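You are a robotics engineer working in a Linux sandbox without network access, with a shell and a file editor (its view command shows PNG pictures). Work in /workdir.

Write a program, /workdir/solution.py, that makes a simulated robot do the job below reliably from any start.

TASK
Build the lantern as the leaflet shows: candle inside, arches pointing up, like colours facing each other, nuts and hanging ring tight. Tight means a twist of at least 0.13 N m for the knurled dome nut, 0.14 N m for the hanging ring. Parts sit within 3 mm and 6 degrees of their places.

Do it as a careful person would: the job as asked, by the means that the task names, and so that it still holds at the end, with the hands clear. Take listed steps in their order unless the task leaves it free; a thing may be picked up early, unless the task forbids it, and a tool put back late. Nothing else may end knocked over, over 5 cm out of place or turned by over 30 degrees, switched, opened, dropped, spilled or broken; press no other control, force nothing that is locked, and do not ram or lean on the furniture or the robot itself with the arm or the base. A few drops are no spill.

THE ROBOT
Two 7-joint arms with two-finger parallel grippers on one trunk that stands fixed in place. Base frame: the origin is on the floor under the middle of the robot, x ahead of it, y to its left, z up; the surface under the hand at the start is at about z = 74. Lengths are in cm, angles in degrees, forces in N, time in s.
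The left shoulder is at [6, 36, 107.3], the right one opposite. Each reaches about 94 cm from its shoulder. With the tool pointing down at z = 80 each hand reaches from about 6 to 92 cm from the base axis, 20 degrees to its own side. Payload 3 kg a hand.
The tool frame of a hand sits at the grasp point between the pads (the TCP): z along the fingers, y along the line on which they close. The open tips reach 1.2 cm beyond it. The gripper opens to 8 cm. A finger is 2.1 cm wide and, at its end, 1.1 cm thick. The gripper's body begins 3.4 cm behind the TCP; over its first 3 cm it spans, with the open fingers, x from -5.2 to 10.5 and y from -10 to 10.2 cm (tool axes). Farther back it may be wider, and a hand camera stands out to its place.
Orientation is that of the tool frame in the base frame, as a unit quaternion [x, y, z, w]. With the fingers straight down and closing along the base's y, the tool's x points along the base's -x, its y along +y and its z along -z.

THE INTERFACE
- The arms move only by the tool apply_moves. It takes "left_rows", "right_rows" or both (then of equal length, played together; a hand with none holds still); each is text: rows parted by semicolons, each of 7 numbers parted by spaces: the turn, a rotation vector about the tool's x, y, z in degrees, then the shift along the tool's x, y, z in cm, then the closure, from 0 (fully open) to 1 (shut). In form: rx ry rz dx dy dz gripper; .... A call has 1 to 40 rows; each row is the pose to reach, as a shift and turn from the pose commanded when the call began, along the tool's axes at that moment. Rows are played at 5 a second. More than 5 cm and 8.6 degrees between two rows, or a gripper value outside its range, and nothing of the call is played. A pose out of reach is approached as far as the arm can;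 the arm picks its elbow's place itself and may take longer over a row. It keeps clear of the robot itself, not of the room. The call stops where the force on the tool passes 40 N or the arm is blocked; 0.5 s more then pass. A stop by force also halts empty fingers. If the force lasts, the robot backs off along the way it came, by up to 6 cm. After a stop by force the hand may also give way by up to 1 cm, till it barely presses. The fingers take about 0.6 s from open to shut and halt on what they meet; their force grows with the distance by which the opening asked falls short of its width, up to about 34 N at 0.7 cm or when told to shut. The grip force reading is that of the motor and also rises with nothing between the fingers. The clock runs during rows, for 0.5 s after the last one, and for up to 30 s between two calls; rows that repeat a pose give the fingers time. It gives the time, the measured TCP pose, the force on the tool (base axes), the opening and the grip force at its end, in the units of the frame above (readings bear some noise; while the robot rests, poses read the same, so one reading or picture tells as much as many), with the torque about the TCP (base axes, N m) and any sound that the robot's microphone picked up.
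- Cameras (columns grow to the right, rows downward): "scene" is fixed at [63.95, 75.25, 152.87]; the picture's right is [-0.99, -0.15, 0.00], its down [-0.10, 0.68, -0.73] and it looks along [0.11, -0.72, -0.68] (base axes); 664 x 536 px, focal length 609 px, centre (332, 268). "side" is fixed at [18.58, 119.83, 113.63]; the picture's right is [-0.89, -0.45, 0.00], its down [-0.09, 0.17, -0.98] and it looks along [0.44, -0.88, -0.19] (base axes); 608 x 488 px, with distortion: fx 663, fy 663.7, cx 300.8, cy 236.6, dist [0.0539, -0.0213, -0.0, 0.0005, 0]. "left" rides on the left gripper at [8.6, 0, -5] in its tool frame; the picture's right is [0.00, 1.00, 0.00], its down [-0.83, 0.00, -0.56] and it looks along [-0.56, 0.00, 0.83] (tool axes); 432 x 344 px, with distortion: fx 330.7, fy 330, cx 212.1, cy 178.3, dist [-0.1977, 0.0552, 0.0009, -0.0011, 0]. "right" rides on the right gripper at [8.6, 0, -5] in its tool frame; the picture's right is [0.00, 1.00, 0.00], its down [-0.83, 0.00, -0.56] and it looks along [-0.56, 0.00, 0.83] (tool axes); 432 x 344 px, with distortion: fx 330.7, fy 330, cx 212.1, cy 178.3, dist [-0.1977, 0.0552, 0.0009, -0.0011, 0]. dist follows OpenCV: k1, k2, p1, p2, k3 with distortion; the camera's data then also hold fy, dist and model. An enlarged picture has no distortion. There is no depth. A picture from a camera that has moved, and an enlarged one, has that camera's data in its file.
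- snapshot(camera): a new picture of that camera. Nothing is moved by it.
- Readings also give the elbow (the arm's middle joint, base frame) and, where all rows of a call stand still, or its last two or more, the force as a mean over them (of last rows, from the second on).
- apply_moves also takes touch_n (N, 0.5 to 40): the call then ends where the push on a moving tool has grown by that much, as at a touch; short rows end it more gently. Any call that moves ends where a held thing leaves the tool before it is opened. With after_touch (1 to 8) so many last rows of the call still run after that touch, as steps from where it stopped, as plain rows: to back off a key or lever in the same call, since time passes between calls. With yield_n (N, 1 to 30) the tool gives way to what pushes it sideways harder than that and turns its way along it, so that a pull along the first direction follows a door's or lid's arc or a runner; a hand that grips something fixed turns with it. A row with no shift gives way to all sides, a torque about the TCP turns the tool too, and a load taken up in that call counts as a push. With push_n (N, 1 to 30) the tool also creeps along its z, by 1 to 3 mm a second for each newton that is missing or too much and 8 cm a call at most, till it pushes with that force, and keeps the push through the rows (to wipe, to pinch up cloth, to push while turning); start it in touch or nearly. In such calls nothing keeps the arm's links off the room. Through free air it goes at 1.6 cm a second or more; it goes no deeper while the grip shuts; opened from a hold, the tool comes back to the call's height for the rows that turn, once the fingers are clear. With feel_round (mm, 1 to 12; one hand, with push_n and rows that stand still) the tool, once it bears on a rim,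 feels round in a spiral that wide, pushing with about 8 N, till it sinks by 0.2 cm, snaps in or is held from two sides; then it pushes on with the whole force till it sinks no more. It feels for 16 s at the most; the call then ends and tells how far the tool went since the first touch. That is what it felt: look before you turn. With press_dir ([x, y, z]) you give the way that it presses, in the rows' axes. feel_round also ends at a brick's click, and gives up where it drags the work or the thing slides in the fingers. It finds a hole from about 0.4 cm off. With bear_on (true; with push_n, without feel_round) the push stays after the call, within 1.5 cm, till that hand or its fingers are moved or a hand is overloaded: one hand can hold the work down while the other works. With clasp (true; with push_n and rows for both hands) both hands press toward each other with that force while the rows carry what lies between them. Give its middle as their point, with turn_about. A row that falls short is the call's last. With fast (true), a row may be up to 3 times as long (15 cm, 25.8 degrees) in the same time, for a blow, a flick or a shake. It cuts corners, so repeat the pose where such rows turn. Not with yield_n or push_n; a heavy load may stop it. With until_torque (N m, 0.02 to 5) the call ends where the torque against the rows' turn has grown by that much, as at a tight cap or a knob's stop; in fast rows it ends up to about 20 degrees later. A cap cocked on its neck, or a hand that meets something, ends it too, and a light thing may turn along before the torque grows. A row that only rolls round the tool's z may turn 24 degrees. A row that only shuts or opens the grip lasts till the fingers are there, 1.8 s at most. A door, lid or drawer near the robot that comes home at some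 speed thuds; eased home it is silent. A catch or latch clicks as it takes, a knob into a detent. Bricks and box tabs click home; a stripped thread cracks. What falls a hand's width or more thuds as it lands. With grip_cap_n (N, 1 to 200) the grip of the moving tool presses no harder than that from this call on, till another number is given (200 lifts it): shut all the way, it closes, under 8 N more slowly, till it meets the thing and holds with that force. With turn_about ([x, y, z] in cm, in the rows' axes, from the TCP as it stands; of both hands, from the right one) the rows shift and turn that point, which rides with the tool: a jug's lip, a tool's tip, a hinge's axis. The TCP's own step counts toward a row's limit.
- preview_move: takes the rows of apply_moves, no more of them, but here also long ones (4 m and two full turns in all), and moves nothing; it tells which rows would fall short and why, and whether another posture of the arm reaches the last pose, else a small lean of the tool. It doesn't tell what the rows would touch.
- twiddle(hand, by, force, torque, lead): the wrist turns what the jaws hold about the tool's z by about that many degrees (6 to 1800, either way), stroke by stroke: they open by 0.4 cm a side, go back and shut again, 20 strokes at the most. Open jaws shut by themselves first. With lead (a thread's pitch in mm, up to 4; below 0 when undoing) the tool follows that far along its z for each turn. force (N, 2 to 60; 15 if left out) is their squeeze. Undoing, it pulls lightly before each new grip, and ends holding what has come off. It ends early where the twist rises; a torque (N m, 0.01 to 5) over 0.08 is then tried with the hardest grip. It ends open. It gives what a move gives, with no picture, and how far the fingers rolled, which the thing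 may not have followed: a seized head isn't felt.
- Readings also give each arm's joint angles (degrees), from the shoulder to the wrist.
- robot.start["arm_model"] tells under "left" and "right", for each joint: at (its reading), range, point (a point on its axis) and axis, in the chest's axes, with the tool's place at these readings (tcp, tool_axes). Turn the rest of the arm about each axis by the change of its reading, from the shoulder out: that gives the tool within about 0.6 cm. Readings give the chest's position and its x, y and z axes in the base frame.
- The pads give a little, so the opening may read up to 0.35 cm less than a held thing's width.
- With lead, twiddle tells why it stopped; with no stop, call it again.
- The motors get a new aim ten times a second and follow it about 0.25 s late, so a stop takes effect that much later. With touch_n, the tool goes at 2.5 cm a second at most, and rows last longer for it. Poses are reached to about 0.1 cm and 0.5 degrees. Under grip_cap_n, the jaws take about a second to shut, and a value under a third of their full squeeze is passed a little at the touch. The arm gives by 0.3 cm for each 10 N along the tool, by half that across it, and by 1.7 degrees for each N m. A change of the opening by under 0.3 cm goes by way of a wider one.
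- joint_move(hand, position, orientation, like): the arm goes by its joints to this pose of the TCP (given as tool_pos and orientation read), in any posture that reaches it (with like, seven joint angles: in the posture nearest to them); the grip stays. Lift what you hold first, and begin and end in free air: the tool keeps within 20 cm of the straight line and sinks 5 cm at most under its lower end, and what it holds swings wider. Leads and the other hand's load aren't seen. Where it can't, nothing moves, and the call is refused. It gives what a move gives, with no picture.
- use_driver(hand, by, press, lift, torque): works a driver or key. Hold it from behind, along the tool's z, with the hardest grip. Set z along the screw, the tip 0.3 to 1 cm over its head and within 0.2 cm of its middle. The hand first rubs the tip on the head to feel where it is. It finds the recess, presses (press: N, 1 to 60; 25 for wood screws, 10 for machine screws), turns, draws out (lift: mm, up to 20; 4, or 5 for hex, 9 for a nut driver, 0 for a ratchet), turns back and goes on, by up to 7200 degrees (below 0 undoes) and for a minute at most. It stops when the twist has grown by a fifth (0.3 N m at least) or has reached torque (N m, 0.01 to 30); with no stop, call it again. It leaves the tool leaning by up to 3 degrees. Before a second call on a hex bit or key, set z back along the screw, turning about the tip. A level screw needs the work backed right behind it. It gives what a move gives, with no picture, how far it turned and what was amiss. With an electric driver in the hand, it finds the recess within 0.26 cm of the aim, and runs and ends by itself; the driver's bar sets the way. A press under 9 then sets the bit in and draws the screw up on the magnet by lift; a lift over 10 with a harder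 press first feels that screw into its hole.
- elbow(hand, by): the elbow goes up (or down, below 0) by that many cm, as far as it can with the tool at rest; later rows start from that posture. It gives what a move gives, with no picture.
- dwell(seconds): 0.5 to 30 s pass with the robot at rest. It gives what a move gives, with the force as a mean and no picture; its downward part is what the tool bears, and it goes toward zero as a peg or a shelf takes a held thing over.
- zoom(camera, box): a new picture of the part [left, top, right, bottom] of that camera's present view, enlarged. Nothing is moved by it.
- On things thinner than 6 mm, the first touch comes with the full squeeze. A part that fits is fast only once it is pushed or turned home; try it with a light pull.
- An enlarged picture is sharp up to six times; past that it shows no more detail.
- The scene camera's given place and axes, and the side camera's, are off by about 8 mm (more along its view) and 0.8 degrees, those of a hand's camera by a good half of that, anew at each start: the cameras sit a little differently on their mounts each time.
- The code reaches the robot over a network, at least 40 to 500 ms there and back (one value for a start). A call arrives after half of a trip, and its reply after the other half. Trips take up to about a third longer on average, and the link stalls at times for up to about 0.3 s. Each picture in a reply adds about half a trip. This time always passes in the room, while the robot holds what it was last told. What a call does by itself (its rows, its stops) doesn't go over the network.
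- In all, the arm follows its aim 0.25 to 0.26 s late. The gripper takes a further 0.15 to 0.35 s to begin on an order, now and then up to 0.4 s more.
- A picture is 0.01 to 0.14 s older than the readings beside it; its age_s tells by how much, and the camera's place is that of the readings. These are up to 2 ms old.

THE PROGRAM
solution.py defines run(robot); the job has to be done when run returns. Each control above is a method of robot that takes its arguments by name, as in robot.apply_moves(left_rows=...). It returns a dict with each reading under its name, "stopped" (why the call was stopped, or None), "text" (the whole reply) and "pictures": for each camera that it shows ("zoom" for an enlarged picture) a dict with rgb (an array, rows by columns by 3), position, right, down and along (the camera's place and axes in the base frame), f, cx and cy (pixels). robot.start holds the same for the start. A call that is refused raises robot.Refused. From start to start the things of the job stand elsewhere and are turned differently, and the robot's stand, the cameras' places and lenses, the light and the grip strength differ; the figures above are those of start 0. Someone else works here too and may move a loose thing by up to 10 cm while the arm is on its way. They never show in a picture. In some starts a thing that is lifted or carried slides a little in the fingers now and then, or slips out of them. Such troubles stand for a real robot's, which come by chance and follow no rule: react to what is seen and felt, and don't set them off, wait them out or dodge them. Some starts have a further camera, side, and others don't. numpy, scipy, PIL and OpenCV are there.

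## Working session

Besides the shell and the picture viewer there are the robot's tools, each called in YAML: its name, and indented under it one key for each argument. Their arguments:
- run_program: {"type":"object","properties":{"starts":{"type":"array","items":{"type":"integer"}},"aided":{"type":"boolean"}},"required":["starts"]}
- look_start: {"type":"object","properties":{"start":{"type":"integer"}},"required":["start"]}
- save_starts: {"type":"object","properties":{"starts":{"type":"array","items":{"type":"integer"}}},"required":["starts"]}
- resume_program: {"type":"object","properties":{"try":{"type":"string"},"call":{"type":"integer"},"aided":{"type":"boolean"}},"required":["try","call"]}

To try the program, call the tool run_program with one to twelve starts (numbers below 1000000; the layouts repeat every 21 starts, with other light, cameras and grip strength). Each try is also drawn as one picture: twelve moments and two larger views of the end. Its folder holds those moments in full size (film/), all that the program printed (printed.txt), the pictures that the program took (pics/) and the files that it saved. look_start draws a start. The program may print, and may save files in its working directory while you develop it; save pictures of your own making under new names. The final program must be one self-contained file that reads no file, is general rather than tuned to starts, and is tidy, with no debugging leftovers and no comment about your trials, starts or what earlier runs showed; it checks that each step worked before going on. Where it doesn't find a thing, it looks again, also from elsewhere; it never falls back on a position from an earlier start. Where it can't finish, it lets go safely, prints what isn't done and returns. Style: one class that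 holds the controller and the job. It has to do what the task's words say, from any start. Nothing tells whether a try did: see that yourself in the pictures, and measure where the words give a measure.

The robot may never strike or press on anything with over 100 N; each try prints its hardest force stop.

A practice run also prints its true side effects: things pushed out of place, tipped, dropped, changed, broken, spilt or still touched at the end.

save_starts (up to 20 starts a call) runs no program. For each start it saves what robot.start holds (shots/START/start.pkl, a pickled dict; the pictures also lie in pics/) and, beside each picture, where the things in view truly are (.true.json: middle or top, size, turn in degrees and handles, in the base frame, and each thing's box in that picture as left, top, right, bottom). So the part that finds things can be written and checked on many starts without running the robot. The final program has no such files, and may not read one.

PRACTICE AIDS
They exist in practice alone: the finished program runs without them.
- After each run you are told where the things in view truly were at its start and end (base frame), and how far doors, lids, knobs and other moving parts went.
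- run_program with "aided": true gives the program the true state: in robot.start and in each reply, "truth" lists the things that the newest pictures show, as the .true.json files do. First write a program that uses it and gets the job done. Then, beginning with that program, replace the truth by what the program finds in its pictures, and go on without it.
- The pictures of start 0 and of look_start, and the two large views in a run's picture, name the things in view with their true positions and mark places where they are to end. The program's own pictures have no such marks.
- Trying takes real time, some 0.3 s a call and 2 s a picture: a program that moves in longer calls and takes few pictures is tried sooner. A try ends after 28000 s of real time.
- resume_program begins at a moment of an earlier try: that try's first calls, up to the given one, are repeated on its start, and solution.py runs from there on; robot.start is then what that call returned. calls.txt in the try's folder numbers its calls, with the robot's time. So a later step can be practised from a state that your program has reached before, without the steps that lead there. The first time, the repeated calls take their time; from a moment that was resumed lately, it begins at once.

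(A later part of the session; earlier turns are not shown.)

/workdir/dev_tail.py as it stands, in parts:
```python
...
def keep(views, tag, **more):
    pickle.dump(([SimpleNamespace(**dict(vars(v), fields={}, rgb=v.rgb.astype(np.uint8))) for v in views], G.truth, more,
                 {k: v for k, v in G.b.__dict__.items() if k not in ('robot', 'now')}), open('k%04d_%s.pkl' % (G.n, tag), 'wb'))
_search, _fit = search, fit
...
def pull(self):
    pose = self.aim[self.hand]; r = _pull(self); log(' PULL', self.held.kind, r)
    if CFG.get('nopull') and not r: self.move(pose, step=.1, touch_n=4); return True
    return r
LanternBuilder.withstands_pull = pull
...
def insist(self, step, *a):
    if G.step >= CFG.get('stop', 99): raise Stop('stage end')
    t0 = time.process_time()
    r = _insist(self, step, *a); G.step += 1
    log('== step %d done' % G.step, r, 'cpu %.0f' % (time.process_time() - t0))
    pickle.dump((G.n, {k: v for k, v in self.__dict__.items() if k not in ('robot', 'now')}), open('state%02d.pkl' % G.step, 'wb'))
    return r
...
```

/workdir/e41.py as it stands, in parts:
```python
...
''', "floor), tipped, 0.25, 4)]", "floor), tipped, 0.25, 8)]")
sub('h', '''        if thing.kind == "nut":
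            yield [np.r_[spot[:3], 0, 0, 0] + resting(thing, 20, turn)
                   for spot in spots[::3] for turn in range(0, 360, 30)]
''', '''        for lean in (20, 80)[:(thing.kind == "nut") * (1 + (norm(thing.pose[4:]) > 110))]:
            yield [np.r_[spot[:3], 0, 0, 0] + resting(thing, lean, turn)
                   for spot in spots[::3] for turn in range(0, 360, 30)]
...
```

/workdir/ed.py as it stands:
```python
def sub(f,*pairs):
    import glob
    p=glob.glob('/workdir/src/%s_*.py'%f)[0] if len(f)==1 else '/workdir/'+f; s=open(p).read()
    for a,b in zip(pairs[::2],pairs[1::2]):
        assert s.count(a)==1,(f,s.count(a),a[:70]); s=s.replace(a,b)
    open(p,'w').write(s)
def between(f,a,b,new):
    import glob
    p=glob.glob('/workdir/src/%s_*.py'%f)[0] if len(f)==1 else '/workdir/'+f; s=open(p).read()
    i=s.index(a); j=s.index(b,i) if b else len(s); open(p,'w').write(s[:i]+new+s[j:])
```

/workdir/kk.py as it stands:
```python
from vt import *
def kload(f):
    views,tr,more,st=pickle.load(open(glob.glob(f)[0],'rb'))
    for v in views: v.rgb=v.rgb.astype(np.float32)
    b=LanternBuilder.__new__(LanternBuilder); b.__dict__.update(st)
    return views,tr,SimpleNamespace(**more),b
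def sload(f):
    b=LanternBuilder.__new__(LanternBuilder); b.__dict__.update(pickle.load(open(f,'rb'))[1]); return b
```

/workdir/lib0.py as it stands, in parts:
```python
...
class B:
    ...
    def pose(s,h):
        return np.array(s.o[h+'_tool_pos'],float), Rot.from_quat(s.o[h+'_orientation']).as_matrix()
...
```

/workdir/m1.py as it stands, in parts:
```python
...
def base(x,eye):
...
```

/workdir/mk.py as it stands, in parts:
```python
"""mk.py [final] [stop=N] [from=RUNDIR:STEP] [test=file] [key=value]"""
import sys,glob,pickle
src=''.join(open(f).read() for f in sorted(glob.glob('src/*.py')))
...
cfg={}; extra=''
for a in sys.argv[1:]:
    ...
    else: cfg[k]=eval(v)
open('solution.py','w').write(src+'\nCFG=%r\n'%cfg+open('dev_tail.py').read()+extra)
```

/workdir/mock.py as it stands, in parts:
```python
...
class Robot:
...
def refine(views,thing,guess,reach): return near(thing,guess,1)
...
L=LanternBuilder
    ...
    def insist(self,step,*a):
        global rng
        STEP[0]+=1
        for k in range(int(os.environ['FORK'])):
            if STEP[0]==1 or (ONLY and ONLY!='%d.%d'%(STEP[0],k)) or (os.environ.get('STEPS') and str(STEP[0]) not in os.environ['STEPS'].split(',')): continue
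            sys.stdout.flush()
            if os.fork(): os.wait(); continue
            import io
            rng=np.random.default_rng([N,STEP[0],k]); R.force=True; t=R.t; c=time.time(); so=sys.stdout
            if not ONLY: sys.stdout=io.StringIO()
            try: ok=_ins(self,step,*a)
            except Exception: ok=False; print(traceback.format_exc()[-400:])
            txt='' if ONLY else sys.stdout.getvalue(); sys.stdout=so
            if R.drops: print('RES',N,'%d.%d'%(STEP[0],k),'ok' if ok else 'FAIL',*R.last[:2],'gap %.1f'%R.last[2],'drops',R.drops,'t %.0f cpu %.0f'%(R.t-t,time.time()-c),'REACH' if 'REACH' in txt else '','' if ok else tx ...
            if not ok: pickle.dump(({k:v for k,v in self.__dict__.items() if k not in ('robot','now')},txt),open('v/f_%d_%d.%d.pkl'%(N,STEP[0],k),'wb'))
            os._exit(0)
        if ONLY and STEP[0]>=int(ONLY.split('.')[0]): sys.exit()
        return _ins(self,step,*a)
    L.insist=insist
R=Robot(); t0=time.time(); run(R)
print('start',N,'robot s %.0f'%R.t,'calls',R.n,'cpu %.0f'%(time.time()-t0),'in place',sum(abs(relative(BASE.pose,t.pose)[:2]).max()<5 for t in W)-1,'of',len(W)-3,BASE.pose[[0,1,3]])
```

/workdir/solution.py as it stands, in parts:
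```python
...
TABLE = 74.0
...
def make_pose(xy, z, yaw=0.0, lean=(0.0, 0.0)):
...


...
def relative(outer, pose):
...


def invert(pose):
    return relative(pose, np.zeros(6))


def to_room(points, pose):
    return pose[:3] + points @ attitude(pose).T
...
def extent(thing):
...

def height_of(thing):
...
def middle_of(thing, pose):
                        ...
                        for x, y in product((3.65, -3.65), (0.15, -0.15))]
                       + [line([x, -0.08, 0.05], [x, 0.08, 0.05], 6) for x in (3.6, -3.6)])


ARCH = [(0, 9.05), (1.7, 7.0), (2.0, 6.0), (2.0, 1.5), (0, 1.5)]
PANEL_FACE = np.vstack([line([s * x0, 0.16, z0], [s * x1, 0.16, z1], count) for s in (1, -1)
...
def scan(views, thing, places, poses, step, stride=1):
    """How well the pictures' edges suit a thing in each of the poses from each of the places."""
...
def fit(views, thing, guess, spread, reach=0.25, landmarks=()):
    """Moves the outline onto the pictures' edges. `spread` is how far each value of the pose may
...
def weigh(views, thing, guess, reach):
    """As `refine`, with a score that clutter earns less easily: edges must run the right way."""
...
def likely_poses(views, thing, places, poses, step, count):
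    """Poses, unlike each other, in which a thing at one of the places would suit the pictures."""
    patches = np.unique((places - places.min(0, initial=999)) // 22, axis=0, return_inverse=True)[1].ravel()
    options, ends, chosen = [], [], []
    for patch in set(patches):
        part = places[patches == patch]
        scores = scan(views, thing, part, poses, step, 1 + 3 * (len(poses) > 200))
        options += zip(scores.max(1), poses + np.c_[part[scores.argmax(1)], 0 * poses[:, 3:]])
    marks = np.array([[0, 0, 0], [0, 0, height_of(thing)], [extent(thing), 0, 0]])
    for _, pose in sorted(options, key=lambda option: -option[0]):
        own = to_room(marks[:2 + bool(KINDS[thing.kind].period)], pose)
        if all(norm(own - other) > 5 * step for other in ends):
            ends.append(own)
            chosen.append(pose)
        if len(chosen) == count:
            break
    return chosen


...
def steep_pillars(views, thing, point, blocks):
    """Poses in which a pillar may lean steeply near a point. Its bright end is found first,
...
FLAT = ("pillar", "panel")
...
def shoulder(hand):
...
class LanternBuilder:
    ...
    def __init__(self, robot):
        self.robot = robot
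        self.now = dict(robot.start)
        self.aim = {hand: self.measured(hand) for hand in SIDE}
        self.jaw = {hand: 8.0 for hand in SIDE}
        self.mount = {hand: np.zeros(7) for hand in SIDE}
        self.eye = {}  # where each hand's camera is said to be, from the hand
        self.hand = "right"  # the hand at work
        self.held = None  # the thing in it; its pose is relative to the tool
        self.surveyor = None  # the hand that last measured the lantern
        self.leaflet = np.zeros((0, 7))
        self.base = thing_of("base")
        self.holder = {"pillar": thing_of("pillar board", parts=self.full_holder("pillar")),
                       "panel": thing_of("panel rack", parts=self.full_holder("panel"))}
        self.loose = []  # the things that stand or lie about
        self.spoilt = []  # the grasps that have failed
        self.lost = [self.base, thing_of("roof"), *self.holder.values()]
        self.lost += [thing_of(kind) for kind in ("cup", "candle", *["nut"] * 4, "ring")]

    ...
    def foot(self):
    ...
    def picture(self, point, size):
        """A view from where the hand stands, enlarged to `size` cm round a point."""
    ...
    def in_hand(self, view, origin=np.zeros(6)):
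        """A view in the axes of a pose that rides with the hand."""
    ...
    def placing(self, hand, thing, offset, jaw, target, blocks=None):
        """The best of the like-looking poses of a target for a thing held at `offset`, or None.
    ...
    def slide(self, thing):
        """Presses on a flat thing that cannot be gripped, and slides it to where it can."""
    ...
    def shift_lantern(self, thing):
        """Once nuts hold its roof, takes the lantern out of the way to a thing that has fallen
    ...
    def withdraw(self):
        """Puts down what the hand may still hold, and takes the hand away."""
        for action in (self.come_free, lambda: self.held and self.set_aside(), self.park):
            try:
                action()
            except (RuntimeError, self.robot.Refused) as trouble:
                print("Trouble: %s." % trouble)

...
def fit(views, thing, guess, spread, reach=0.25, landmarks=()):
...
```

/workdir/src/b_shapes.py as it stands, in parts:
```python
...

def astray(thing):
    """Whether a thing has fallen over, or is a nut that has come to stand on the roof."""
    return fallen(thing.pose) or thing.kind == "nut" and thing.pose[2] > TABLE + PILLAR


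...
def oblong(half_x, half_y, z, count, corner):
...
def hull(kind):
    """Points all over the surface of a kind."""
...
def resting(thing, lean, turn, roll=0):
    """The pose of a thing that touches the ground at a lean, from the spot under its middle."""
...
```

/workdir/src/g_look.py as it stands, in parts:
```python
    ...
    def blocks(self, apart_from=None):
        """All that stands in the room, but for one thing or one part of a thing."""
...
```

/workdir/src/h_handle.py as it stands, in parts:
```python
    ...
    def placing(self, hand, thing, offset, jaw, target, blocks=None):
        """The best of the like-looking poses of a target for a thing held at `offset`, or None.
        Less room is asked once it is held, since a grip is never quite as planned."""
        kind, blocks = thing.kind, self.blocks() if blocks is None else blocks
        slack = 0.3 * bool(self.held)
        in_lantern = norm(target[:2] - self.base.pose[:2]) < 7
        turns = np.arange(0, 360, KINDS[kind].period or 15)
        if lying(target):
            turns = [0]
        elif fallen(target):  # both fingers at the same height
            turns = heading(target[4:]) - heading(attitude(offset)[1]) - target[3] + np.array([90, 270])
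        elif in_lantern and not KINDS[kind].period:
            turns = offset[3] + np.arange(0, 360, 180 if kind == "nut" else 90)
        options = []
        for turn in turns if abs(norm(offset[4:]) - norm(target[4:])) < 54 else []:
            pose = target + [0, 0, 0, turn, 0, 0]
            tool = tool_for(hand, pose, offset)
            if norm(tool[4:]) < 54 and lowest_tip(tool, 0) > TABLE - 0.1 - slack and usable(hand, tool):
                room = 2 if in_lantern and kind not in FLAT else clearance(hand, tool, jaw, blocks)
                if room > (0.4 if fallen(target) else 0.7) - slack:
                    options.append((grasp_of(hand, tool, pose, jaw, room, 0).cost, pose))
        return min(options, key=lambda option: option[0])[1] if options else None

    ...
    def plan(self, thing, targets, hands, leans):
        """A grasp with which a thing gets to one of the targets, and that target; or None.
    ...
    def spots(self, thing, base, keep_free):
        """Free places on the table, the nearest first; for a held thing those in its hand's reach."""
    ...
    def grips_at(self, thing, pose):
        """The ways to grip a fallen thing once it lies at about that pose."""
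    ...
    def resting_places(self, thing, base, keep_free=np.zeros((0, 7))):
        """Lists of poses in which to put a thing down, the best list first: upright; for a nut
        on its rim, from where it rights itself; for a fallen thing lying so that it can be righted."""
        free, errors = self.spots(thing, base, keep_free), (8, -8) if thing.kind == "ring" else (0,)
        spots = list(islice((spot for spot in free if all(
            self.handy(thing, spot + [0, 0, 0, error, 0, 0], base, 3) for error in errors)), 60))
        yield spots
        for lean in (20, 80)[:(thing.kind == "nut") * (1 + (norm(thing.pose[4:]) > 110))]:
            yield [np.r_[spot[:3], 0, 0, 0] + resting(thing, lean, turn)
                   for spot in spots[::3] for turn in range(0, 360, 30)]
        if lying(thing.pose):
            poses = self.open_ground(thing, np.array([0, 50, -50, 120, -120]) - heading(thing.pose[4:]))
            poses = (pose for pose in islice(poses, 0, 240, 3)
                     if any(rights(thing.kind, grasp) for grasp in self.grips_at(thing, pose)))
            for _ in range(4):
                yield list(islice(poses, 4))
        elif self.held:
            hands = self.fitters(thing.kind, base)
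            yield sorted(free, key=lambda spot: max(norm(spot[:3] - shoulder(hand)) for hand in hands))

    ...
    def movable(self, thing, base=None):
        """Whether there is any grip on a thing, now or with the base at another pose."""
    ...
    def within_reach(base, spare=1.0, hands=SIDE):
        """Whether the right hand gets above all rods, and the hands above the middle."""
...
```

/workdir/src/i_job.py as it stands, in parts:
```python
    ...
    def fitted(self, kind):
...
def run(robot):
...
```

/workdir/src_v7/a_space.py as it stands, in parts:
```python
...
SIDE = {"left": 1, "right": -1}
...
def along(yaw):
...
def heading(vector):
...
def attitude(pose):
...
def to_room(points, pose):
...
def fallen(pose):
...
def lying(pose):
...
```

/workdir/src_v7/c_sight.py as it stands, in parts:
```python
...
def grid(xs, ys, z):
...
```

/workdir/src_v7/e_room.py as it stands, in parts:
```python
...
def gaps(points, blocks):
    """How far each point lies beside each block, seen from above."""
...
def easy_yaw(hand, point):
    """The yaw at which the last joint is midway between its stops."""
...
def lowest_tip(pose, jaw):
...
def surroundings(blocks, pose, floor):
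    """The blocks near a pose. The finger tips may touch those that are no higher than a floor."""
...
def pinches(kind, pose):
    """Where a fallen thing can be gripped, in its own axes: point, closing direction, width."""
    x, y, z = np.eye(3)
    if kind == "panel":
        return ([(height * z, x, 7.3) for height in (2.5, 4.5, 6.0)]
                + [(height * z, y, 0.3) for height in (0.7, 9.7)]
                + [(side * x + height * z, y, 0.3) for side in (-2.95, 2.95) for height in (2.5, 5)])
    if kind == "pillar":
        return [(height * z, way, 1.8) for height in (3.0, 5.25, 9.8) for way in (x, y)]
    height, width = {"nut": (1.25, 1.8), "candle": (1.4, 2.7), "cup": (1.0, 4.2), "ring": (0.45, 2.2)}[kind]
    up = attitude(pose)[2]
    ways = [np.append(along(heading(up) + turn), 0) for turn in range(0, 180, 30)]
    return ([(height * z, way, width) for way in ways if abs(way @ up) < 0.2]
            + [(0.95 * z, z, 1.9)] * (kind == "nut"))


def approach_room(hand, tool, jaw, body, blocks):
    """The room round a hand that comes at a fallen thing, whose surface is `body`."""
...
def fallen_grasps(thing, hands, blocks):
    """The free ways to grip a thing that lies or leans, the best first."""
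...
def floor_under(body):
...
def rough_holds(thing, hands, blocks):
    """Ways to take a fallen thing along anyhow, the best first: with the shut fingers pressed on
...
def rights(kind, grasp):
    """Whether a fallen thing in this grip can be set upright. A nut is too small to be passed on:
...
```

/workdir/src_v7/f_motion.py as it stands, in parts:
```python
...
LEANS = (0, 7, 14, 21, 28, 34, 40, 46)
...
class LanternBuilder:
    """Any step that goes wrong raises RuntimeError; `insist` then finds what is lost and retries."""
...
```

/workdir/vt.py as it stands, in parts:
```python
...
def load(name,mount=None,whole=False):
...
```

```bash
cd /workdir; export OMP_NUM_THREADS=1; V=1 FORK=3 ONLY=17.2 timeout 500 python3 mock.py 11 2>&1 | sed -n '/DROP/,$p' | head -14 | cut -c1-200; cat > t47.py <<'EOF'
from kk import *
st,txt=pickle.load(open('v/f_11_17.2.pkl','rb')); b=LanternBuilder.__new__(LanternBuilder); b.__dict__.update(st)
t=[x for x in b.lost+b.loose if x.kind=='nut'][0]; print(t.pose, floor_under(to_room(hull('nut'),t.pose)))
bl=b.blocks(t)
g=fallen_grasps(t,SIDE,bl); print(len(g),[ (x.hand,x.tool,x.offset) for x in g[:3]])
print(len(rough_holds(t,SIDE,bl)))
for k,ts in enumerate(b.resting_places(t,b.base.pose)): print(k,len(ts),ts[:1],bool(ts and b.plan(t,ts,SIDE,LEANS)))
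EOF
python3 t47.py
```

```text
   DROP nut [ 69.81 -14.42  75.61 440.12 134.97 -23.5 ]
Trouble: the nut slipped out of the fingers.
 1351 hunt right nut  
 1365 relocate right nut   
Trouble: the nut cannot be brought within easy reach.
 1365 hunt right nut  
 1384 relocate right nut   
Trouble: the nut cannot be brought within easy reach.
 1384 hunt right nut  
 1402 relocate right nut   
Trouble: the nut cannot be brought within easy reach.
 1402 hunt right nut  
 1420 relocate right nut   
Trouble: the nut cannot be brought within easy reach.
[ 69.81 -14.42  75.61 440.12 134.97 -23.5 ] 74.0
3 [('right', array([ 68.97, -14.27,  75.46, 170.12, -12.81,   2.23]), array([  -0.8 ,    0.  ,    0.34,  270.  , -150.  ,   -0.  ])), ('right', array([ 68.97, -14.27,  75.46,  -9.88, -12.81,   2.23]), array([  0.8 ,   0.  ,   0.34, 450.  , 150.  ,   0.  ])), ('right', array([ 68.97, -14.27,  75.6 ,  -9.88, -27.59,   4.8 ]), array([  0.75,   0.  ,   0.4 , 450.  , 165.  ,  -0.  ]))]
68
0 60 [array([ 69.  , -14.  ,  74.  , -82.05,   0.  ,   0.  ])] False
1 240 [array([ 69.34, -14.  ,  74.24,  90.  ,  20.  ,   0.  ])] False
2 240 [array([ 69.98, -14.  ,  74.82,  90.  ,  80.  ,   0.  ])] False
3 0 [] False
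4 0 [] False
5 0 [] False
6 0 [] False
```

```bash
cd /workdir; export OMP_NUM_THREADS=1; cat > e44.py <<'EOF'
from ed import *
sub('h', '''        if lying(target):
            turns = [0]
        elif fallen(target):  # both fingers at the same height
            turns = heading(target[4:]) - heading(attitude(offset)[1]) - target[3] + np.array([90, 270])
''', '''        if fallen(target) and kind == "nut":  # both fingers at the same height, or as it lay
            level = heading(target[4:]) - heading(attitude(offset)[1]) - target[3] + 90
            turns = [level, level + 180, 0] if lying(target) else [level, level + 180]
        elif fallen(target):
            turns = [0]
''', '''        for lean in (20, 80)[:(thing.kind == "nut") * (1 + (norm(thing.pose[4:]) > 110))]:
            yield [np.r_[spot[:3], 0, 0, 0] + resting(thing, lean, turn)
                   for spot in spots[::3] for turn in range(0, 360, 30)]
''', '''        if thing.kind == "nut":
            for lean in (20, 80) if norm(thing.pose[4:]) > 110 else (20,):
                yield [np.r_[spot[:3], 0, 0, 0] + resting(thing, lean, turn)
                       for spot in spots[::3] for turn in range(0, 360, 30)]
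''', '''upright; for a nut
        on its rim, from where it rights itself; for a fallen thing lying so that it can be righted."""''',
'''upright; for a nut
        on its rim, from where it rights itself, or on its side if it is on its dome; for a fallen
        thing lying so that it can be righted."""''')
sub('e', '''    up = attitude(pose)[2]
    ways =''', '''    up = attitude(pose)[2]
    if kind == "nut" and up[2] < -0.3:  # on its dome
        height = 0.7
    ways =''')
EOF
python3 e44.py; python3 t47.py; V=1 FORK=3 ONLY=17.2 timeout 500 python3 mock.py 11 2>&1 | sed -n '/DROP/,$p' | head -24 | cut -c1-200; 
```

```text
[ 69.81 -14.42  75.61 440.12 134.97 -23.5 ] 74.0
3 [('right', array([ 69.34, -14.33,  75.46, 170.12, -12.81,   2.23]), array([  -0.43,    0.  ,    0.25,  270.  , -150.  ,   -0.  ])), ('right', array([ 69.34, -14.33,  75.46,  -9.88, -12.81,   2.23]), array([  0.43,   0.  ,   0.25, 450.  , 150.  ,   0.  ])), ('right', array([ 69.34, -14.33,  75.6 ,  -9.88, -27.59,   4.8 ]), array([  0.42,   0.  ,   0.23, 450.  , 165.  ,  -0.  ]))]
68
0 60 [array([ 69.  , -14.  ,  74.  , -82.05,   0.  ,   0.  ])] False
1 240 [array([ 69.34, -14.  ,  74.24,  90.  ,  20.  ,   0.  ])] False
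2 240 [array([ 69.98, -14.  ,  74.82,  90.  ,  80.  ,   0.  ])] True
3 0 [] False
4 0 [] False
5 0 [] False
6 0 [] False
   DROP nut [ 69.81 -14.42  75.61 440.12 134.97 -23.5 ]
Trouble: the nut slipped out of the fingers.
 1351 hunt right nut  
 1365 relocate right nut   
 1378 grip left nut  [  69.14  -14.36   75.64 -173.54   41.73    4.72] [ -0.46   0.13  -0.47 629.79 -94.26  18.53]
 1399 set_aside left   
 1423 relocate left nut   
 1436 grip right nut  [ 68.96 -14.02  75.73 120.     8.66   5.  ] [  0.     1.08  -0.73 540.    -0.    90.  ]
 1455 set_aside right   
 1475 relocate right nut   
 1481 grip right nut  [ 66.12 -16.21  75.54 120.   -10.    17.32] [  0.91  -0.    -1.1  450.    60.    -0.  ]
 1501 set_aside right   
 1538 grip right nut  [ 65.34 -16.    75.45  60.     0.     0.  ] [ -0.     0.    -1.45 390.    -0.    -0.  ]
 1701 confirm right nut  
RES 11 17.2 ok nut [ 69.81 -14.42  75.61 440.12 134.97 -23.5 ] gap 10.7 drops 1 t 385 cpu 34  
```

```bash
cd /workdir; export OMP_NUM_THREADS=1; cat > e45.py <<'EOF'
from ed import *
sub('c', '''        part = places[patches == patch]
        scores = scan(views, thing, part, poses, step, 1 + 3 * (len(poses) > 200))
        options += zip(scores.max(1), poses + np.c_[part[scores.argmax(1)], 0 * poses[:, 3:]])
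''', '''        inside = places[patches == patch]
        for part in np.array_split(inside, 1 + len(inside) // 30000):  # as many as OpenCV takes
            scores = scan(views, thing, part, poses, step, 1 + 3 * (len(poses) > 200))
            options += zip(scores.max(1), poses + np.c_[part[scores.argmax(1)], 0 * poses[:, 3:]])
''')
sub('i', '''                return True
            except (RuntimeError, self.robot.Refused) as trouble:''', '''                return True
            except self.troubles as trouble:''', '''                action()
            except (RuntimeError, self.robot.Refused) as trouble:''', '''                action()
            except self.troubles as trouble:''')
sub('f', '''        self.robot = robot
''', '''        self.robot = robot
        self.troubles = (RuntimeError, ValueError, robot.Refused)
''')
sub('b', '''(3.6, -3.6)])


ARCH''', '''(3.6, -3.6)])
ARCH''')
sub('dev_tail.py', "if k not in ('robot', 'now')}), open('k%04d", "if k not in ('robot', 'now', 'troubles')}), open('k%04d", "if k not in ('robot', 'now')}), open('state", "if k not in ('robot', 'now', 'troubles')}), open('state")
sub('mock.py', "if k not in ('robot','now')}", "if k not in ('robot','now','troubles')}")
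EOF
python3 e45.py; python3 mk.py final; awk 'length>112' solution.py | wc -l; awk 'length>120 {print FILENAME": "FNR}' solution.py; python3 -m pyflakes solution.py 2>&1 | head; python3 - <<'EOF'
import ast,re
s=open('solution.py').read(); t=ast.parse(s)
names=[n.name for n in ast.walk(t) if isinstance(n,ast.FunctionDef)]+[x.id for n in t.body if isinstance(n,ast.Assign) for x in ast.walk(n.targets[0]) if isinstance(x,ast.Name)]
print([n for n in names if len(re.findall(r'\b%s\b'%n,s))<2])
print(re.findall(r'#.*',s))
EOF
```

```text
6
solution.py: 1344
solution.py: 1768
python3.13: No module named pyflakes
['invert', '__init__']
["# the tool's axes at yaw 0 without lean", '# ---------------------------------------------------------------- poses', '# ---------------------------------------------------------------- the things', '# A thing has a kind, a pose and parts: things that sit on it, with poses relative to it.', '# Its solids are rows of [x, y, half length, half width, rounding, bottom, top].', '# Its outline is an array of [point, tangent] pairs on the edges that show from a given eye.', '# heights in the lantern', '# the ring: both outlines of its hoop, and its foot', '# ---------------------------------------------------------------- finding things in pictures', "# A view holds a picture and its camera. A mount is the error of a hand camera's given place:", '# a shift and a turn in its own axes, and a change of height.', '# as many as OpenCV takes', "# the ring's foot looks like a nut", '# ---------------------------------------------------------------- room and reach for the arms', '# Blocks are the solids as they stand in the room: [x, y, yaw, half length, half width,', "# rounding, top]. Hand and wrist are balls of [x, y, z, radius], the hand's in the tool's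 axes.", '# of upper arm and forearm, with a little in hand', '# the last stretch to a fallen thing goes along the fingers', '# on its dome', '# ---------------------------------------------------------------- the controller and the job', "# in the tool's axes", '# of the open fingers', '# else either hand', '# the least height of the tool between the rods', '# the score at which the search for a lost thing ends', '# N m', "# where each hand's camera is said to be, from the hand", '# the hand at work', '# the thing in it; its pose is relative to the tool', '# the hand that last measured the lantern', '# the things that stand or lie about', '# the grasps that have failed', '# ------------------------------------------------------------ moving', '# ------------------------------------------------------------ looking', '# ------------------------------------------------------------ picking up and putting down', '# both fingers at the same height, or as it lay', '# the fingers centre it and set it square', '# so that the forearm takes the room that was planned for it', '# ------------------------------------------------------------ making room', '# ------------------------------------------------------------ fitting the parts', '# it hides the lantern', '# ------------------------------------------------------------ screwing', '# ------------------------------------------------------------ the job']
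```

```bash
cd /workdir; export OMP_NUM_THREADS=1; (for n in $(seq 0 2 20); do timeout 250 python3 mock.py $n 2>&1 | tail -3; done > /tmp/a.txt &  for n in $(seq 1 2 19); do timeout 250 python3 mock.py $n 2>&1 | tail -3; done > /tmp/b.txt; wait); cat /tmp/a.txt /tmp/b.txt | grep -v "is built"
```

```text
start 0 robot s 1820 calls 698 cpu 57 in place 16 of 16 [62.72 -9.38 27.57]
start 2 robot s 1619 calls 627 cpu 22 in place 16 of 16 [ 67.51   2.25 101.65]
start 4 robot s 1668 calls 643 cpu 30 in place 16 of 16 [64.16  5.34 35.95]
start 6 robot s 1749 calls 670 cpu 29 in place 16 of 16 [67.61  1.3  22.95]
start 8 robot s 1704 calls 657 cpu 25 in place 16 of 16 [66.58 -0.53 57.48]
start 10 robot s 1651 calls 640 cpu 19 in place 16 of 16 [ 69.16  -0.25 101.3 ]
start 12 robot s 1745 calls 669 cpu 34 in place 16 of 16 [65.72 -1.46 58.05]
start 14 robot s 1767 calls 675 cpu 42 in place 16 of 16 [64.03  2.76 15.21]
start 16 robot s 1757 calls 674 cpu 28 in place 16 of 16 [68.24 -1.15 52.42]
start 18 robot s 1704 calls 657 cpu 25 in place 16 of 16 [69.23  0.88 34.14]
start 20 robot s 1693 calls 654 cpu 20 in place 16 of 16 [66.21 -0.02 70.84]
start 1 robot s 1676 calls 644 cpu 25 in place 16 of 16 [66.72  4.27 38.27]
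start 3 robot s 1708 calls 658 cpu 26 in place 16 of 16 [ 67.94  -1.26 -30.  ]
start 5 robot s 1630 calls 635 cpu 20 in place 16 of 16 [66.64  2.59 44.73]
start 7 robot s 1618 calls 626 cpu 16 in place 16 of 16 [65.9  -2.65 50.71]
start 9 robot s 1588 calls 615 cpu 15 in place 16 of 16 [66.42  1.68 35.  ]
start 11 robot s 1655 calls 641 cpu 19 in place 16 of 16 [66.75  2.1  91.21]
start 13 robot s 1616 calls 628 cpu 17 in place 16 of 16 [66.3   2.57 19.39]
start 15 robot s 1863 calls 714 cpu 57 in place 16 of 16 [63.03 -4.27 14.36]
start 17 robot s 1756 calls 670 cpu 29 in place 16 of 16 [ 65.17   5.2  103.97]
start 19 robot s 1739 calls 668 cpu 37 in place 16 of 16 [64.09 -7.5  -6.33]
```

```bash
cd /workdir; grep -n "" src/*.py | awk -F: '{l=$0; sub(/^[^:]*:[^:]*:/,"",l); if (length(l)>110) print $1":"$2": "l}'; grep -n "invert(" mock.py dev_tail.py | head -3; python3 - <<'EOF'
import re
s=open('/workdir/solution.py').read()
for n in 'lru_cache chain islice product SimpleNamespace cv2 inv norm gaussian_filter1d least_squares Rotation'.split(): print(n,len(re.findall(r'\b%s\b'%n,s)),end=' ')
EOF
```

```text
src/g_look.py:162:                     results += [weigh(views, thing, pose, 0.4) for pose in steep_pillars(views, thing, point, blocks)]
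src/g_look.py:182:             point = np.append(np.clip(middle_of(thing, thing.pose)[:2] + shift, (61, -45), (84, 45)), TABLE + 2)
src/g_look.py:203:         results = [refine(views, thing, pose, reach) for reach in (0.5, 0.2) if fallen(pose) or thing.kind in FLAT]
src/g_look.py:276:         view = self.in_hand(self.picture(middle_of(thing, self.foot()), 1.5 * extent(thing) + height_of(thing) + 2), origin)
src/g_look.py:279:         pose, seen, _ = max((fit([view], thing, make_pose((0, 0), -slid, thing.pose[3]), spread, 0.15 + 0.05 * doubt)
src/h_handle.py:45:                 if grasp.passed or self.placing(grasp.hand, thing, grasp.offset, grasp.jaw, target, blocks) is not None:
src/h_handle.py:256:         if not (self.slide(thing) if thing.kind in FLAT and fallen(thing.pose) else self.shift_lantern(thing)):
src/h_handle.py:309:         return (max(norm(rod - shoulder("right")[:2]) for rod in rods) < 78.4 - spare and base[0] > 62.4 + spare
src/h_handle.py:396:             return norm(way) / 10 + sum(max(0, 17 - norm((other.pose[:3] - pose[:3] - way)[:2])) for other in self.loose)
lru_cache 2 chain 3 islice 6 product 15 SimpleNamespace 7 cv2 26 inv 4 norm 69 gaussian_filter1d 2 least_squares 3 Rotation 4 
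```

```bash
cd /workdir; export OMP_NUM_THREADS=1; cat > e46.py <<'EOF'
from ed import *
sub('a', '''def invert(pose):
    return relative(pose, np.zeros(6))


''', '')
sub('g', '''                    results += [weigh(views, thing, pose, 0.4) for pose in steep_pillars(views, thing, point, blocks)]
''', '''                    results += [weigh(views, thing, pose, 0.4)
                                for pose in steep_pillars(views, thing, point, blocks)]
''', '''            point = np.append(np.clip(middle_of(thing, thing.pose)[:2] + shift, (61, -45), (84, 45)), TABLE + 2)
''', '''            place = np.clip(middle_of(thing, thing.pose)[:2] + shift, (61, -45), (84, 45))
            point = np.append(place, TABLE + 2)
''', '''        results = [refine(views, thing, pose, reach) for reach in (0.5, 0.2) if fallen(pose) or thing.kind in FLAT]
''', '''        results = [refine(views, thing, pose, reach) for reach in (0.5, 0.2)
                   if fallen(pose) or thing.kind in FLAT]
''', '''        view = self.in_hand(self.picture(middle_of(thing, self.foot()), 1.5 * extent(thing) + height_of(thing) + 2), origin)
''', '''        size = 1.5 * extent(thing) + height_of(thing) + 2
        view = self.in_hand(self.picture(middle_of(thing, self.foot()), size), origin)
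''', '''        pose, seen, _ = max((fit([view], thing, make_pose((0, 0), -slid, thing.pose[3]), spread, 0.15 + 0.05 * doubt)
                             for slid in (0, 0.4, 0.8)), key=lambda result: result[1] + 0.05 * result[0][2])
''', '''        guesses = [make_pose((0, 0), -slid, thing.pose[3]) for slid in (0, 0.4, 0.8)]
        pose, seen, _ = max((fit([view], thing, guess, spread, 0.15 + 0.05 * doubt) for guess in guesses),
                            key=lambda result: result[1] + 0.05 * result[0][2])
''')
sub('h', '''                if grasp.passed or self.placing(grasp.hand, thing, grasp.offset, grasp.jaw, target, blocks) is not None:
''', '''                if grasp.passed or self.placing(
                        grasp.hand, thing, grasp.offset, grasp.jaw, target, blocks) is not None:
''', '''        if not (self.slide(thing) if thing.kind in FLAT and fallen(thing.pose) else self.shift_lantern(thing)):
''', '''        last_resort = self.slide if thing.kind in FLAT and fallen(thing.pose) else self.shift_lantern
        if not last_resort(thing):
''', '''        return (max(norm(rod - shoulder("right")[:2]) for rod in rods) < 78.4 - spare and base[0] > 62.4 + spare
''', '''        return (base[0] > 62.4 + spare
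                and all(norm(rod - shoulder("right")[:2]) < 78.4 - spare for rod in rods)
''', '''            return norm(way) / 10 + sum(max(0, 17 - norm((other.pose[:3] - pose[:3] - way)[:2])) for other in self.loose)
''', '''            return norm(way) / 10 + sum(max(0, 17 - norm(other.pose[:2] - pose[:2] - way[:2]))
                                        for other in self.loose)
''')
EOF
python3 e46.py; python3 mk.py final; python3 mock.py 9 | tail -2; python3 mock.py 13 0.15 1 | tail -6; rm -rf src_v8; cp -r src src_v8; cp solution.py final_a.py; wc -l solution.py; grep -n "open(\|pickle\|truth\|CFG" solution.py
```

```text
The lantern is built.
start 9 robot s 1588 calls 615 cpu 15 in place 16 of 16 [66.42  1.68 35.  ]
Trouble: the nut cannot be brought within easy reach.
Trouble: the nut cannot be brought within easy reach.
Trouble: the nut cannot be brought within easy reach.
Trouble: the nut cannot be brought within easy reach.
Not done: tighten a nut, tighten the ring.
start 13 robot s 1695 calls 668 cpu 147 in place 14 of 16 [66.3   2.57 19.39]
2147 solution.py
```

```bash
cd /workdir; export OMP_NUM_THREADS=1; V=1 timeout 500 python3 mock.py 13 0.15 1 2>&1 | sed -n '/DROP nut/,$p' | grep -v "confirm\|grip . *\(left\|right\) p" | head -40 | cut -c1-170
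```

```text
   DROP nut [ 64.83 -20.67  74.86 131.2   66.21  57.97]
Trouble: the nut slipped out of the fingers.
  294 hunt right nut  
  309 relocate right nut   
  318 grip right nut  [ 64.11 -21.29  75.35 131.2   -1.5   -1.32] [  0.    -0.97  -0.45   0.     0.   -90.  ]
  335 set_aside right   
  352 relocate right nut   
  358 grip right nut  [ 65.75 -18.    75.6    0.    28.     0.  ] [ 0.76  0.   -1.24 90.   60.   -0.  ]
  377 set_aside right   
   DROP nut [ 69.31 -22.99  74.86 335.7  -36.22 -80.2 ]
Trouble: the nut slipped out of the fingers.
  387 hunt right nut  
  401 relocate right nut   
  409 grip right nut  [ 69.83 -21.86  75.29  65.7    0.82   1.82] [ -1.26   0.    -0.38 270.   -90.     0.  ]
  426 set_aside right   
  444 relocate right nut   
  453 grip right nut  [ 65.75 -18.    75.6    0.    28.     0.  ] [  0.76   0.    -1.24 450.    60.    -0.  ]
  471 set_aside right   
  507 grip right pillar  [ 82.77 -19.63  85.2   94.61  -0.     0.  ] [   0.    -0.    -9.8 -180.    -0.    -0. ]
  556 grip right pillar  [ 83.19 -24.81  85.2   94.61  -0.     0.  ] [   0.     0.    -9.8 -180.    -0.    -0. ]
  604 grip right pillar  [ 83.61 -29.99  85.2   94.61  -0.     0.  ] [   0.     0.    -9.8 -180.    -0.    -0. ]
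  654 grip right pillar  [ 84.03 -35.17  85.2    4.61   0.     0.  ] [ -0.   -0.   -9.8 -90.   -0.   -0. ]
  709 grip left panel  [85.33 25.31 83.8  25.73  6.31  3.04] [-1.1   0.   -8.93  0.   -7.   -0.  ]
  755 grip left panel  [81.16 33.96 83.8  25.73  0.    0.  ] [ 0. -0. -9.  0. -0. -0.]
  800 grip left panel  [83.24 29.64 83.8  25.73  0.    0.  ] [-0. -0. -9.  0. -0. -0.]
  847 grip left panel  [79.07 38.29 83.8  25.73  0.    0.  ] [ 0. -0. -9. -0. -0. -0.]
  912 grip right roof  [ 67.4  -30.2   77.9   68.55   0.     0.  ] [ 0.   0.  -3.9  0.  -0.  -0. ]
  952 grip right nut  [ 60.   -13.8   75.45  75.     0.     0.  ] [ -0.     0.    -1.45 -75.    -0.    -0.  ]
   DROP nut [  60.93   -5.76   75.61  319.7   -88.61 -104.48]
Trouble: the nut slipped out of the fingers.
  970 hunt right nut  
 1000 grip right nut  [ 72.2  -17.6   75.45  60.     0.     0.  ] [  0.     0.    -1.45 -60.    -0.    -0.  ]
 1179 grip right nut  [ 76.4  -10.2   75.45  90.     0.     0.  ] [  0.     0.    -1.45 -90.    -0.    -0.  ]
 1358 grip right nut  [ 66.83 -17.7   75.45  60.     0.     0.  ] [ -0.     0.    -1.45 510.    -0.    -0.  ]
 1529 relocate right nut   
Trouble: the nut cannot be brought within easy reach.
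 1529 hunt right nut  
 1546 relocate right nut   
Trouble: the nut cannot be brought within easy reach.
 1546 hunt right nut  
```

```bash
cd /workdir; export OMP_NUM_THREADS=1; cat > t48.py <<'EOF'
import sys,pickle
src=open('mock.py').read().replace("R=Robot(); t0=time.time(); run(R)","""
_d=L.doubt
def dbt(self,thing,how):
    pickle.dump(({k:v for k,v in self.__dict__.items() if k not in ('robot','now','troubles')},''),open('v/f_case.pkl','wb')); print('saved',how); os._exit(0)
L.doubt=dbt
R=Robot(); t0=time.time(); run(R)""")
sys.argv=['mock.py','13','0.15','1']; exec(src)
EOF
python3 -u t48.py | tail -1; sed -i "s#'v/f_11_17.2.pkl'#sys.argv[1]#" t47.py; cat >> t47.py <<'EOF'
for x in rough_holds(t,SIDE,bl)[:40:3]: print(x.hand,x.tool,x.offset)
EOF
python3 t47.py v/f_case.pkl | cut -c1-300
```

```text
saved cannot be brought within easy reach
[  60.93   -5.76   75.61  319.7   -88.61 -104.48] 74.0
0 []
0
0 60 [array([  61.  ,  -14.  ,   74.  , -107.73,    0.  ,    0.  ])] False
1 240 [array([ 61.34, -14.  ,  74.24,  90.  ,  20.  ,   0.  ])] False
2 240 [array([ 61.98, -14.  ,  74.82,  90.  ,  80.  ,   0.  ])] False
3 0 [] False
4 0 [] False
5 0 [] False
6 0 [] False
```

```bash
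cd /workdir; export OMP_NUM_THREADS=1; cat > t49.py <<'EOF'
from kk import *
st,txt=pickle.load(open('v/f_case.pkl','rb')); b=LanternBuilder.__new__(LanternBuilder); b.__dict__.update(st)
t=[x for x in b.lost+b.loose if x.kind=='nut'][0]
print(b.base.pose,[(o.kind,o.pose[:2]) for o in b.loose],[(h.kind,h.pose[:4]) for h in b.holder.values()],len(b.fitted('nut')))
pose, blocks = b.base.pose, b.blocks(b.base)
edge = to_room(oblong(5.76, 5.76, 0, 24, 0)[:, 0], pose)
least = np.minimum(gaps(edge, blocks).min(0) - 0.05, 1.2)
for way in grid(np.arange(-12, 13, 2.0), np.arange(-27, 28, 3.0), 0):
    f=pose + np.r_[way, 0, 0, 0]
    if b.within_reach(f, 0.5, ["right"]) and all((gaps(edge + shift, blocks) > least).all() for shift in np.linspace(0, way, 40)):
        print(way[:2],b.movable(t,f),end='; ')
print()
bl=b.blocks(t); body=to_room(hull('nut'),t.pose); blk=surroundings(bl,t.pose,TABLE); mid=middle_of(t,t.pose); res=[]
for hand,turn,lean in product(SIDE,range(-135,136,15),(0,14,-14,28,-28,42,-42,50,-50)):
    yaw=easy_yaw(hand,mid)+turn; tool=make_pose(mid,mid[2],yaw,lean*along(yaw)); jaw=3.1
    tool[2]+=max(0,TABLE+.05-lowest_tip(tool,jaw))
    res.append((round(approach_room(hand,tool,jaw,body,blk),2),hand,round(yaw),lean))
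print(sorted(res)[::-1][:8])
EOF
python3 t49.py
```

```text
[66.3   2.57 74.   19.39  0.    0.  ] [('ring', array([71., 22.])), ('nut', array([60.93, -5.76]))] [('pillar board', array([ 83.4 , -27.4 ,  74.  , -85.39])), ('panel rack', array([82.2 , 31.8 , 74.  , 25.73]))] 3
[0. 0.] False; 
[(0, 'right', 209, 50), (0, 'right', 209, 42), (0, 'right', 194, 50), (0, 'right', 179, 50), (0, 'right', 59, -50), (0, 'right', 44, -50), (0, 'right', 29, -42), (0, 'right', 29, -50)]
```

```bash
cd /workdir; export OMP_NUM_THREADS=1; cat > t50.py <<'EOF'
from kk import *
st,txt=pickle.load(open('v/f_case.pkl','rb')); b=LanternBuilder.__new__(LanternBuilder); b.__dict__.update(st)
t=[x for x in b.lost+b.loose if x.kind=='nut'][0]
pose, blocks = b.base.pose, b.blocks(b.base)
edge = to_room(oblong(5.76, 5.76, 0, 24, 0)[:, 0], pose)
g0=gaps(edge, blocks).min(0); least = np.minimum(g0 - 0.05, 1.2); print(np.sort(g0)[:5], relative(pose,t.pose))
for way in ([2,-3,0],[2,0,0],[4,-6,0],[4,-3,0],[6,-9,0],[-2,3,0],[0,3,0],[6,-12,0]):
    way=np.array(way,float); f=pose + np.r_[way, 0, 0, 0]
    m=np.array([gaps(edge + s, blocks).min(0) for s in np.linspace(0, way, 40)]).min(0)
    k=(m-least).argmin(); print(way,b.within_reach(f, 0.5, ["right"]),'%.2f %.2f'%(m[k],least[k]),'min %.2f'%m.min(),b.movable(t,f))
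EOF
python3 t50.py
```

```text
[0.49 0.53 0.55 0.57 0.58] [  -7.83   -6.08    1.61  300.31 -118.27  -69.15]
[ 2. -3.  0.] True 0.95 1.06 min 0.47 False
[2. 0. 0.] False 0.55 0.50 min 0.49 False
[ 4. -6.  0.] True 0.95 1.06 min 0.47 False
[ 4. -3.  0.] False 1.10 1.06 min 0.49 False
[ 6. -9.  0.] True 0.95 1.06 min 0.48 False
[-2.  3.  0.] True 0.84 0.98 min 0.45 True
[0. 3. 0.] False 0.55 0.50 min 0.49 True
[  6. -12.   0.] True 0.86 1.06 min 0.46 True
```

```bash
cd /workdir; export OMP_NUM_THREADS=1; python3 - <<'EOF'
from ed import *
sub('h',"least = np.minimum(gaps(edge, blocks).min(0) - 0.05, 1.2)","least = np.minimum(gaps(edge, blocks).min(0) - 0.08, 0.6)")
EOF
(for a in "13 0.15 1" "3 0.15 2" "5 0.15 3" "8 0.15 4" "10 0.15 5" "16 0.15 6"; do timeout 170 python3 mock.py $a 2>&1 | grep -c DROP > /dev/null; break; done) ; run(){ for a in "$@"; do timeout 150 python3 mock.py $a 2>&1 | awk '/DROP/{n++} {p=l; l=$0} END{print n" drops |", p, "|", l}'; done; }; (run "13 0.15 1" "3 0.15 2" "5 0.15 3" > /tmp/a.txt & run "8 0.15 4" "10 0.15 5" "16 0.15 6" > /tmp/b.txt; wait); cat /tmp/a.txt /tmp/b.txt
```

```text
 drops |  | 
3 drops | The lantern is built. | start 3 robot s 1914 calls 736 cpu 30 in place 16 of 16 [ 67.94  -1.26 -30.  ]
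4 drops | The lantern is built. | start 5 robot s 2093 calls 811 cpu 52 in place 16 of 16 [66.64  2.59 44.73]
3 drops | The lantern is built. | start 8 robot s 1981 calls 760 cpu 43 in place 16 of 16 [66.58 -0.53 57.48]
3 drops | The lantern is built. | start 10 robot s 1921 calls 747 cpu 29 in place 16 of 16 [ 69.16  -0.25 101.3 ]
1 drops | Not done: fit a pillar, fit a red panel, fit a red panel, fit a green panel, fit a green panel, put the roof on, tighten a nut, tighten a nut, tighten a nut, tighten a nut, tighten the ring. | start 16 robot s 784 calls 308 cpu 40 in place 5 of 16 [68.24 -1.15 52.42]
```

```bash
cd /workdir; export OMP_NUM_THREADS=1; (V=1 timeout 100 python3 -u mock.py 13 0.15 1 2>&1 | sed -n '/60.93/,$p' | sed -n '7,18p' | cut -c1-170 > /tmp/a.txt & V=1 timeout 100 python3 -u mock.py 16 0.15 6 2>&1 | sed -n '/DROP/,$p' | head -14 | cut -c1-170 > /tmp/b.txt; wait); cat /tmp/a.txt /tmp/b.txt
```

```text
 1342 confirm right nut  
 1358 grip right nut  [ 66.83 -17.7   75.45  60.     0.     0.  ] [ -0.     0.    -1.45 510.    -0.    -0.  ]
 1522 confirm right nut  
 1529 relocate right nut   
 1529 haul right roof     
 1535 grip right roof  [66.3   2.57 90.   64.39  0.    0.  ] [  0.    0.   -3.9 -45.   -0.   -0. ]
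 1564 relocate right nut   
Trouble: the nut cannot be brought within easy reach.
 1564 hunt right nut  
 1577 relocate right nut   
Trouble: the nut cannot be brought within easy reach.
 1577 hunt right nut  
   DROP pillar [ 88.38 -30.1   74.9  348.04 -18.64 -88.05]
Trouble: the pillar slipped out of the fingers.
  614 hunt right pillar  
  630 relocate right pillar   
  630 slide right pillar  
Trouble: the pillar cannot be brought within easy reach.
  630 hunt right pillar  
  649 relocate right pillar   
  649 slide right pillar  
Trouble: the pillar cannot be brought within easy reach.
  649 hunt right pillar  
  668 relocate right pillar   
  668 slide right pillar  
Trouble: the pillar cannot be brought within easy reach.
```

```bash
cd /workdir; export OMP_NUM_THREADS=1; python3 - <<'EOF'
from ed import *
sub('h','''        if thing.kind == "nut":
            for lean in (20, 80) if norm(thing.pose[4:]) > 110 else (20,):
''','''        if thing.kind == "nut":
            for lean in (20, 80) if on_dome(thing.kind, thing.pose) else (20,):
''','''            poses = (pose for pose in islice(poses, 0, 240, 3)
                     if any(rights(thing.kind, grasp) for grasp in self.grips_at(thing, pose)))
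''','''            poses = (pose for pose in islice(poses, 0, 240, 3) if on_dome(thing.kind, pose)
                     or any(rights(thing.kind, grasp) for grasp in self.grips_at(thing, pose)))
''')
sub('e','''    up = attitude(pose)[2]
    if kind == "nut" and up[2] < -0.3:  # on its dome
        height = 0.7
''','''    height, up = 0.7 if on_dome(kind, pose) else height, attitude(pose)[2]
''')
sub('b','''def astray(thing):''','''def on_dome(kind, pose):
    return kind == "nut" and norm(pose[4:]) > 110


def astray(thing):''')
EOF
(V=1 timeout 200 python3 -u mock.py 13 0.15 1 2>&1 | sed -n '/60.93/,$p' | sed -n '10,30p' | cut -c1-170 > /tmp/a.txt &  FORK=4 STEPS=17 timeout 200 python3 mock.py 11 > /tmp/b.txt 2>&1; wait); cat /tmp/a.txt /tmp/b.txt | cut -c1-200
```

```text
 1529 relocate right nut   
 1529 haul right roof     
 1535 grip right roof  [66.3   2.57 90.   64.39  0.    0.  ] [  0.    0.   -3.9 -45.   -0.   -0. ]
 1564 relocate right nut   
 1578 grip left nut  [  61.24   -5.4    75.6  -130.3    18.11   21.35] [  0.42  -0.     0.23 450.   165.     0.  ]
 1599 set_aside left   
 1620 relocate left nut   
 1629 grip left nut  [  60.01    3.95   75.64 -165.65   40.69   10.41] [ -0.47   0.11  -0.47 629.81 -94.43  16.28]
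 1650 set_aside left   
 1669 relocate left nut   
 1683 grip right nut  [60.79  3.88 75.54 30.   17.32 10.  ] [  0.91  -0.    -1.11 460.6   60.    -0.  ]
 1703 set_aside right   
 1732 grip right nut  [61.    4.34 75.45 85.6   0.    0.  ] [  0.     0.    -1.45 465.    -0.    -0.  ]
 1897 confirm right nut  
 1904 relocate right ring   
 1916 grip left ring  [71.  22.  77.5 16.4  0.   0. ] [  0.    0.   -3.5 180.   -0.   -0. ]
   DROP ring [  76.31   15.67   75.31  353.39  -11.98 -103.31]
Trouble: the ring slipped out of the fingers.
 1932 hunt left ring  
 1955 grip left ring  [ 76.36  16.1   75.62 -96.61   3.57  30.79] [  0.53   0.    -0.04 450.   135.     0.  ]
 1975 hand_over left  
RES 11 17.0 ok nut [ 69.65 -23.05  74.86 372.81  19.51 -85.81] gap 18.5 drops 1 t 278 cpu 7  
RES 11 17.1 ok nut [  77.58  -16.27   75.61  366.35   15.14 -136.16] gap 13.0 drops 1 t 384 cpu 56  
RES 11 17.2 ok nut [ 69.81 -14.42  75.61 440.12 134.97 -23.5 ] gap 10.7 drops 1 t 385 cpu 36  
RES 11 17.3 ok nut [ 78.   -14.83  74.86 413.08  70.35 -52.86] gap 11.6 drops 1 t 326 cpu 13  
The lantern is built.
start 11 robot s 1655 calls 641 cpu 131 in place 16 of 16 [66.75  2.1  91.21]
```

```bash
cd /workdir; python3 mk.py final; rm -rf src_v8; cp -r src src_v8; cp solution.py final_a.py; python3 -c "
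import ast; s=open('solution.py').read(); ast.parse(s); exec(s); print(len(s.splitlines()), 'CFG' in s, 'open(' in s)"
```

```text
2149 False False
```

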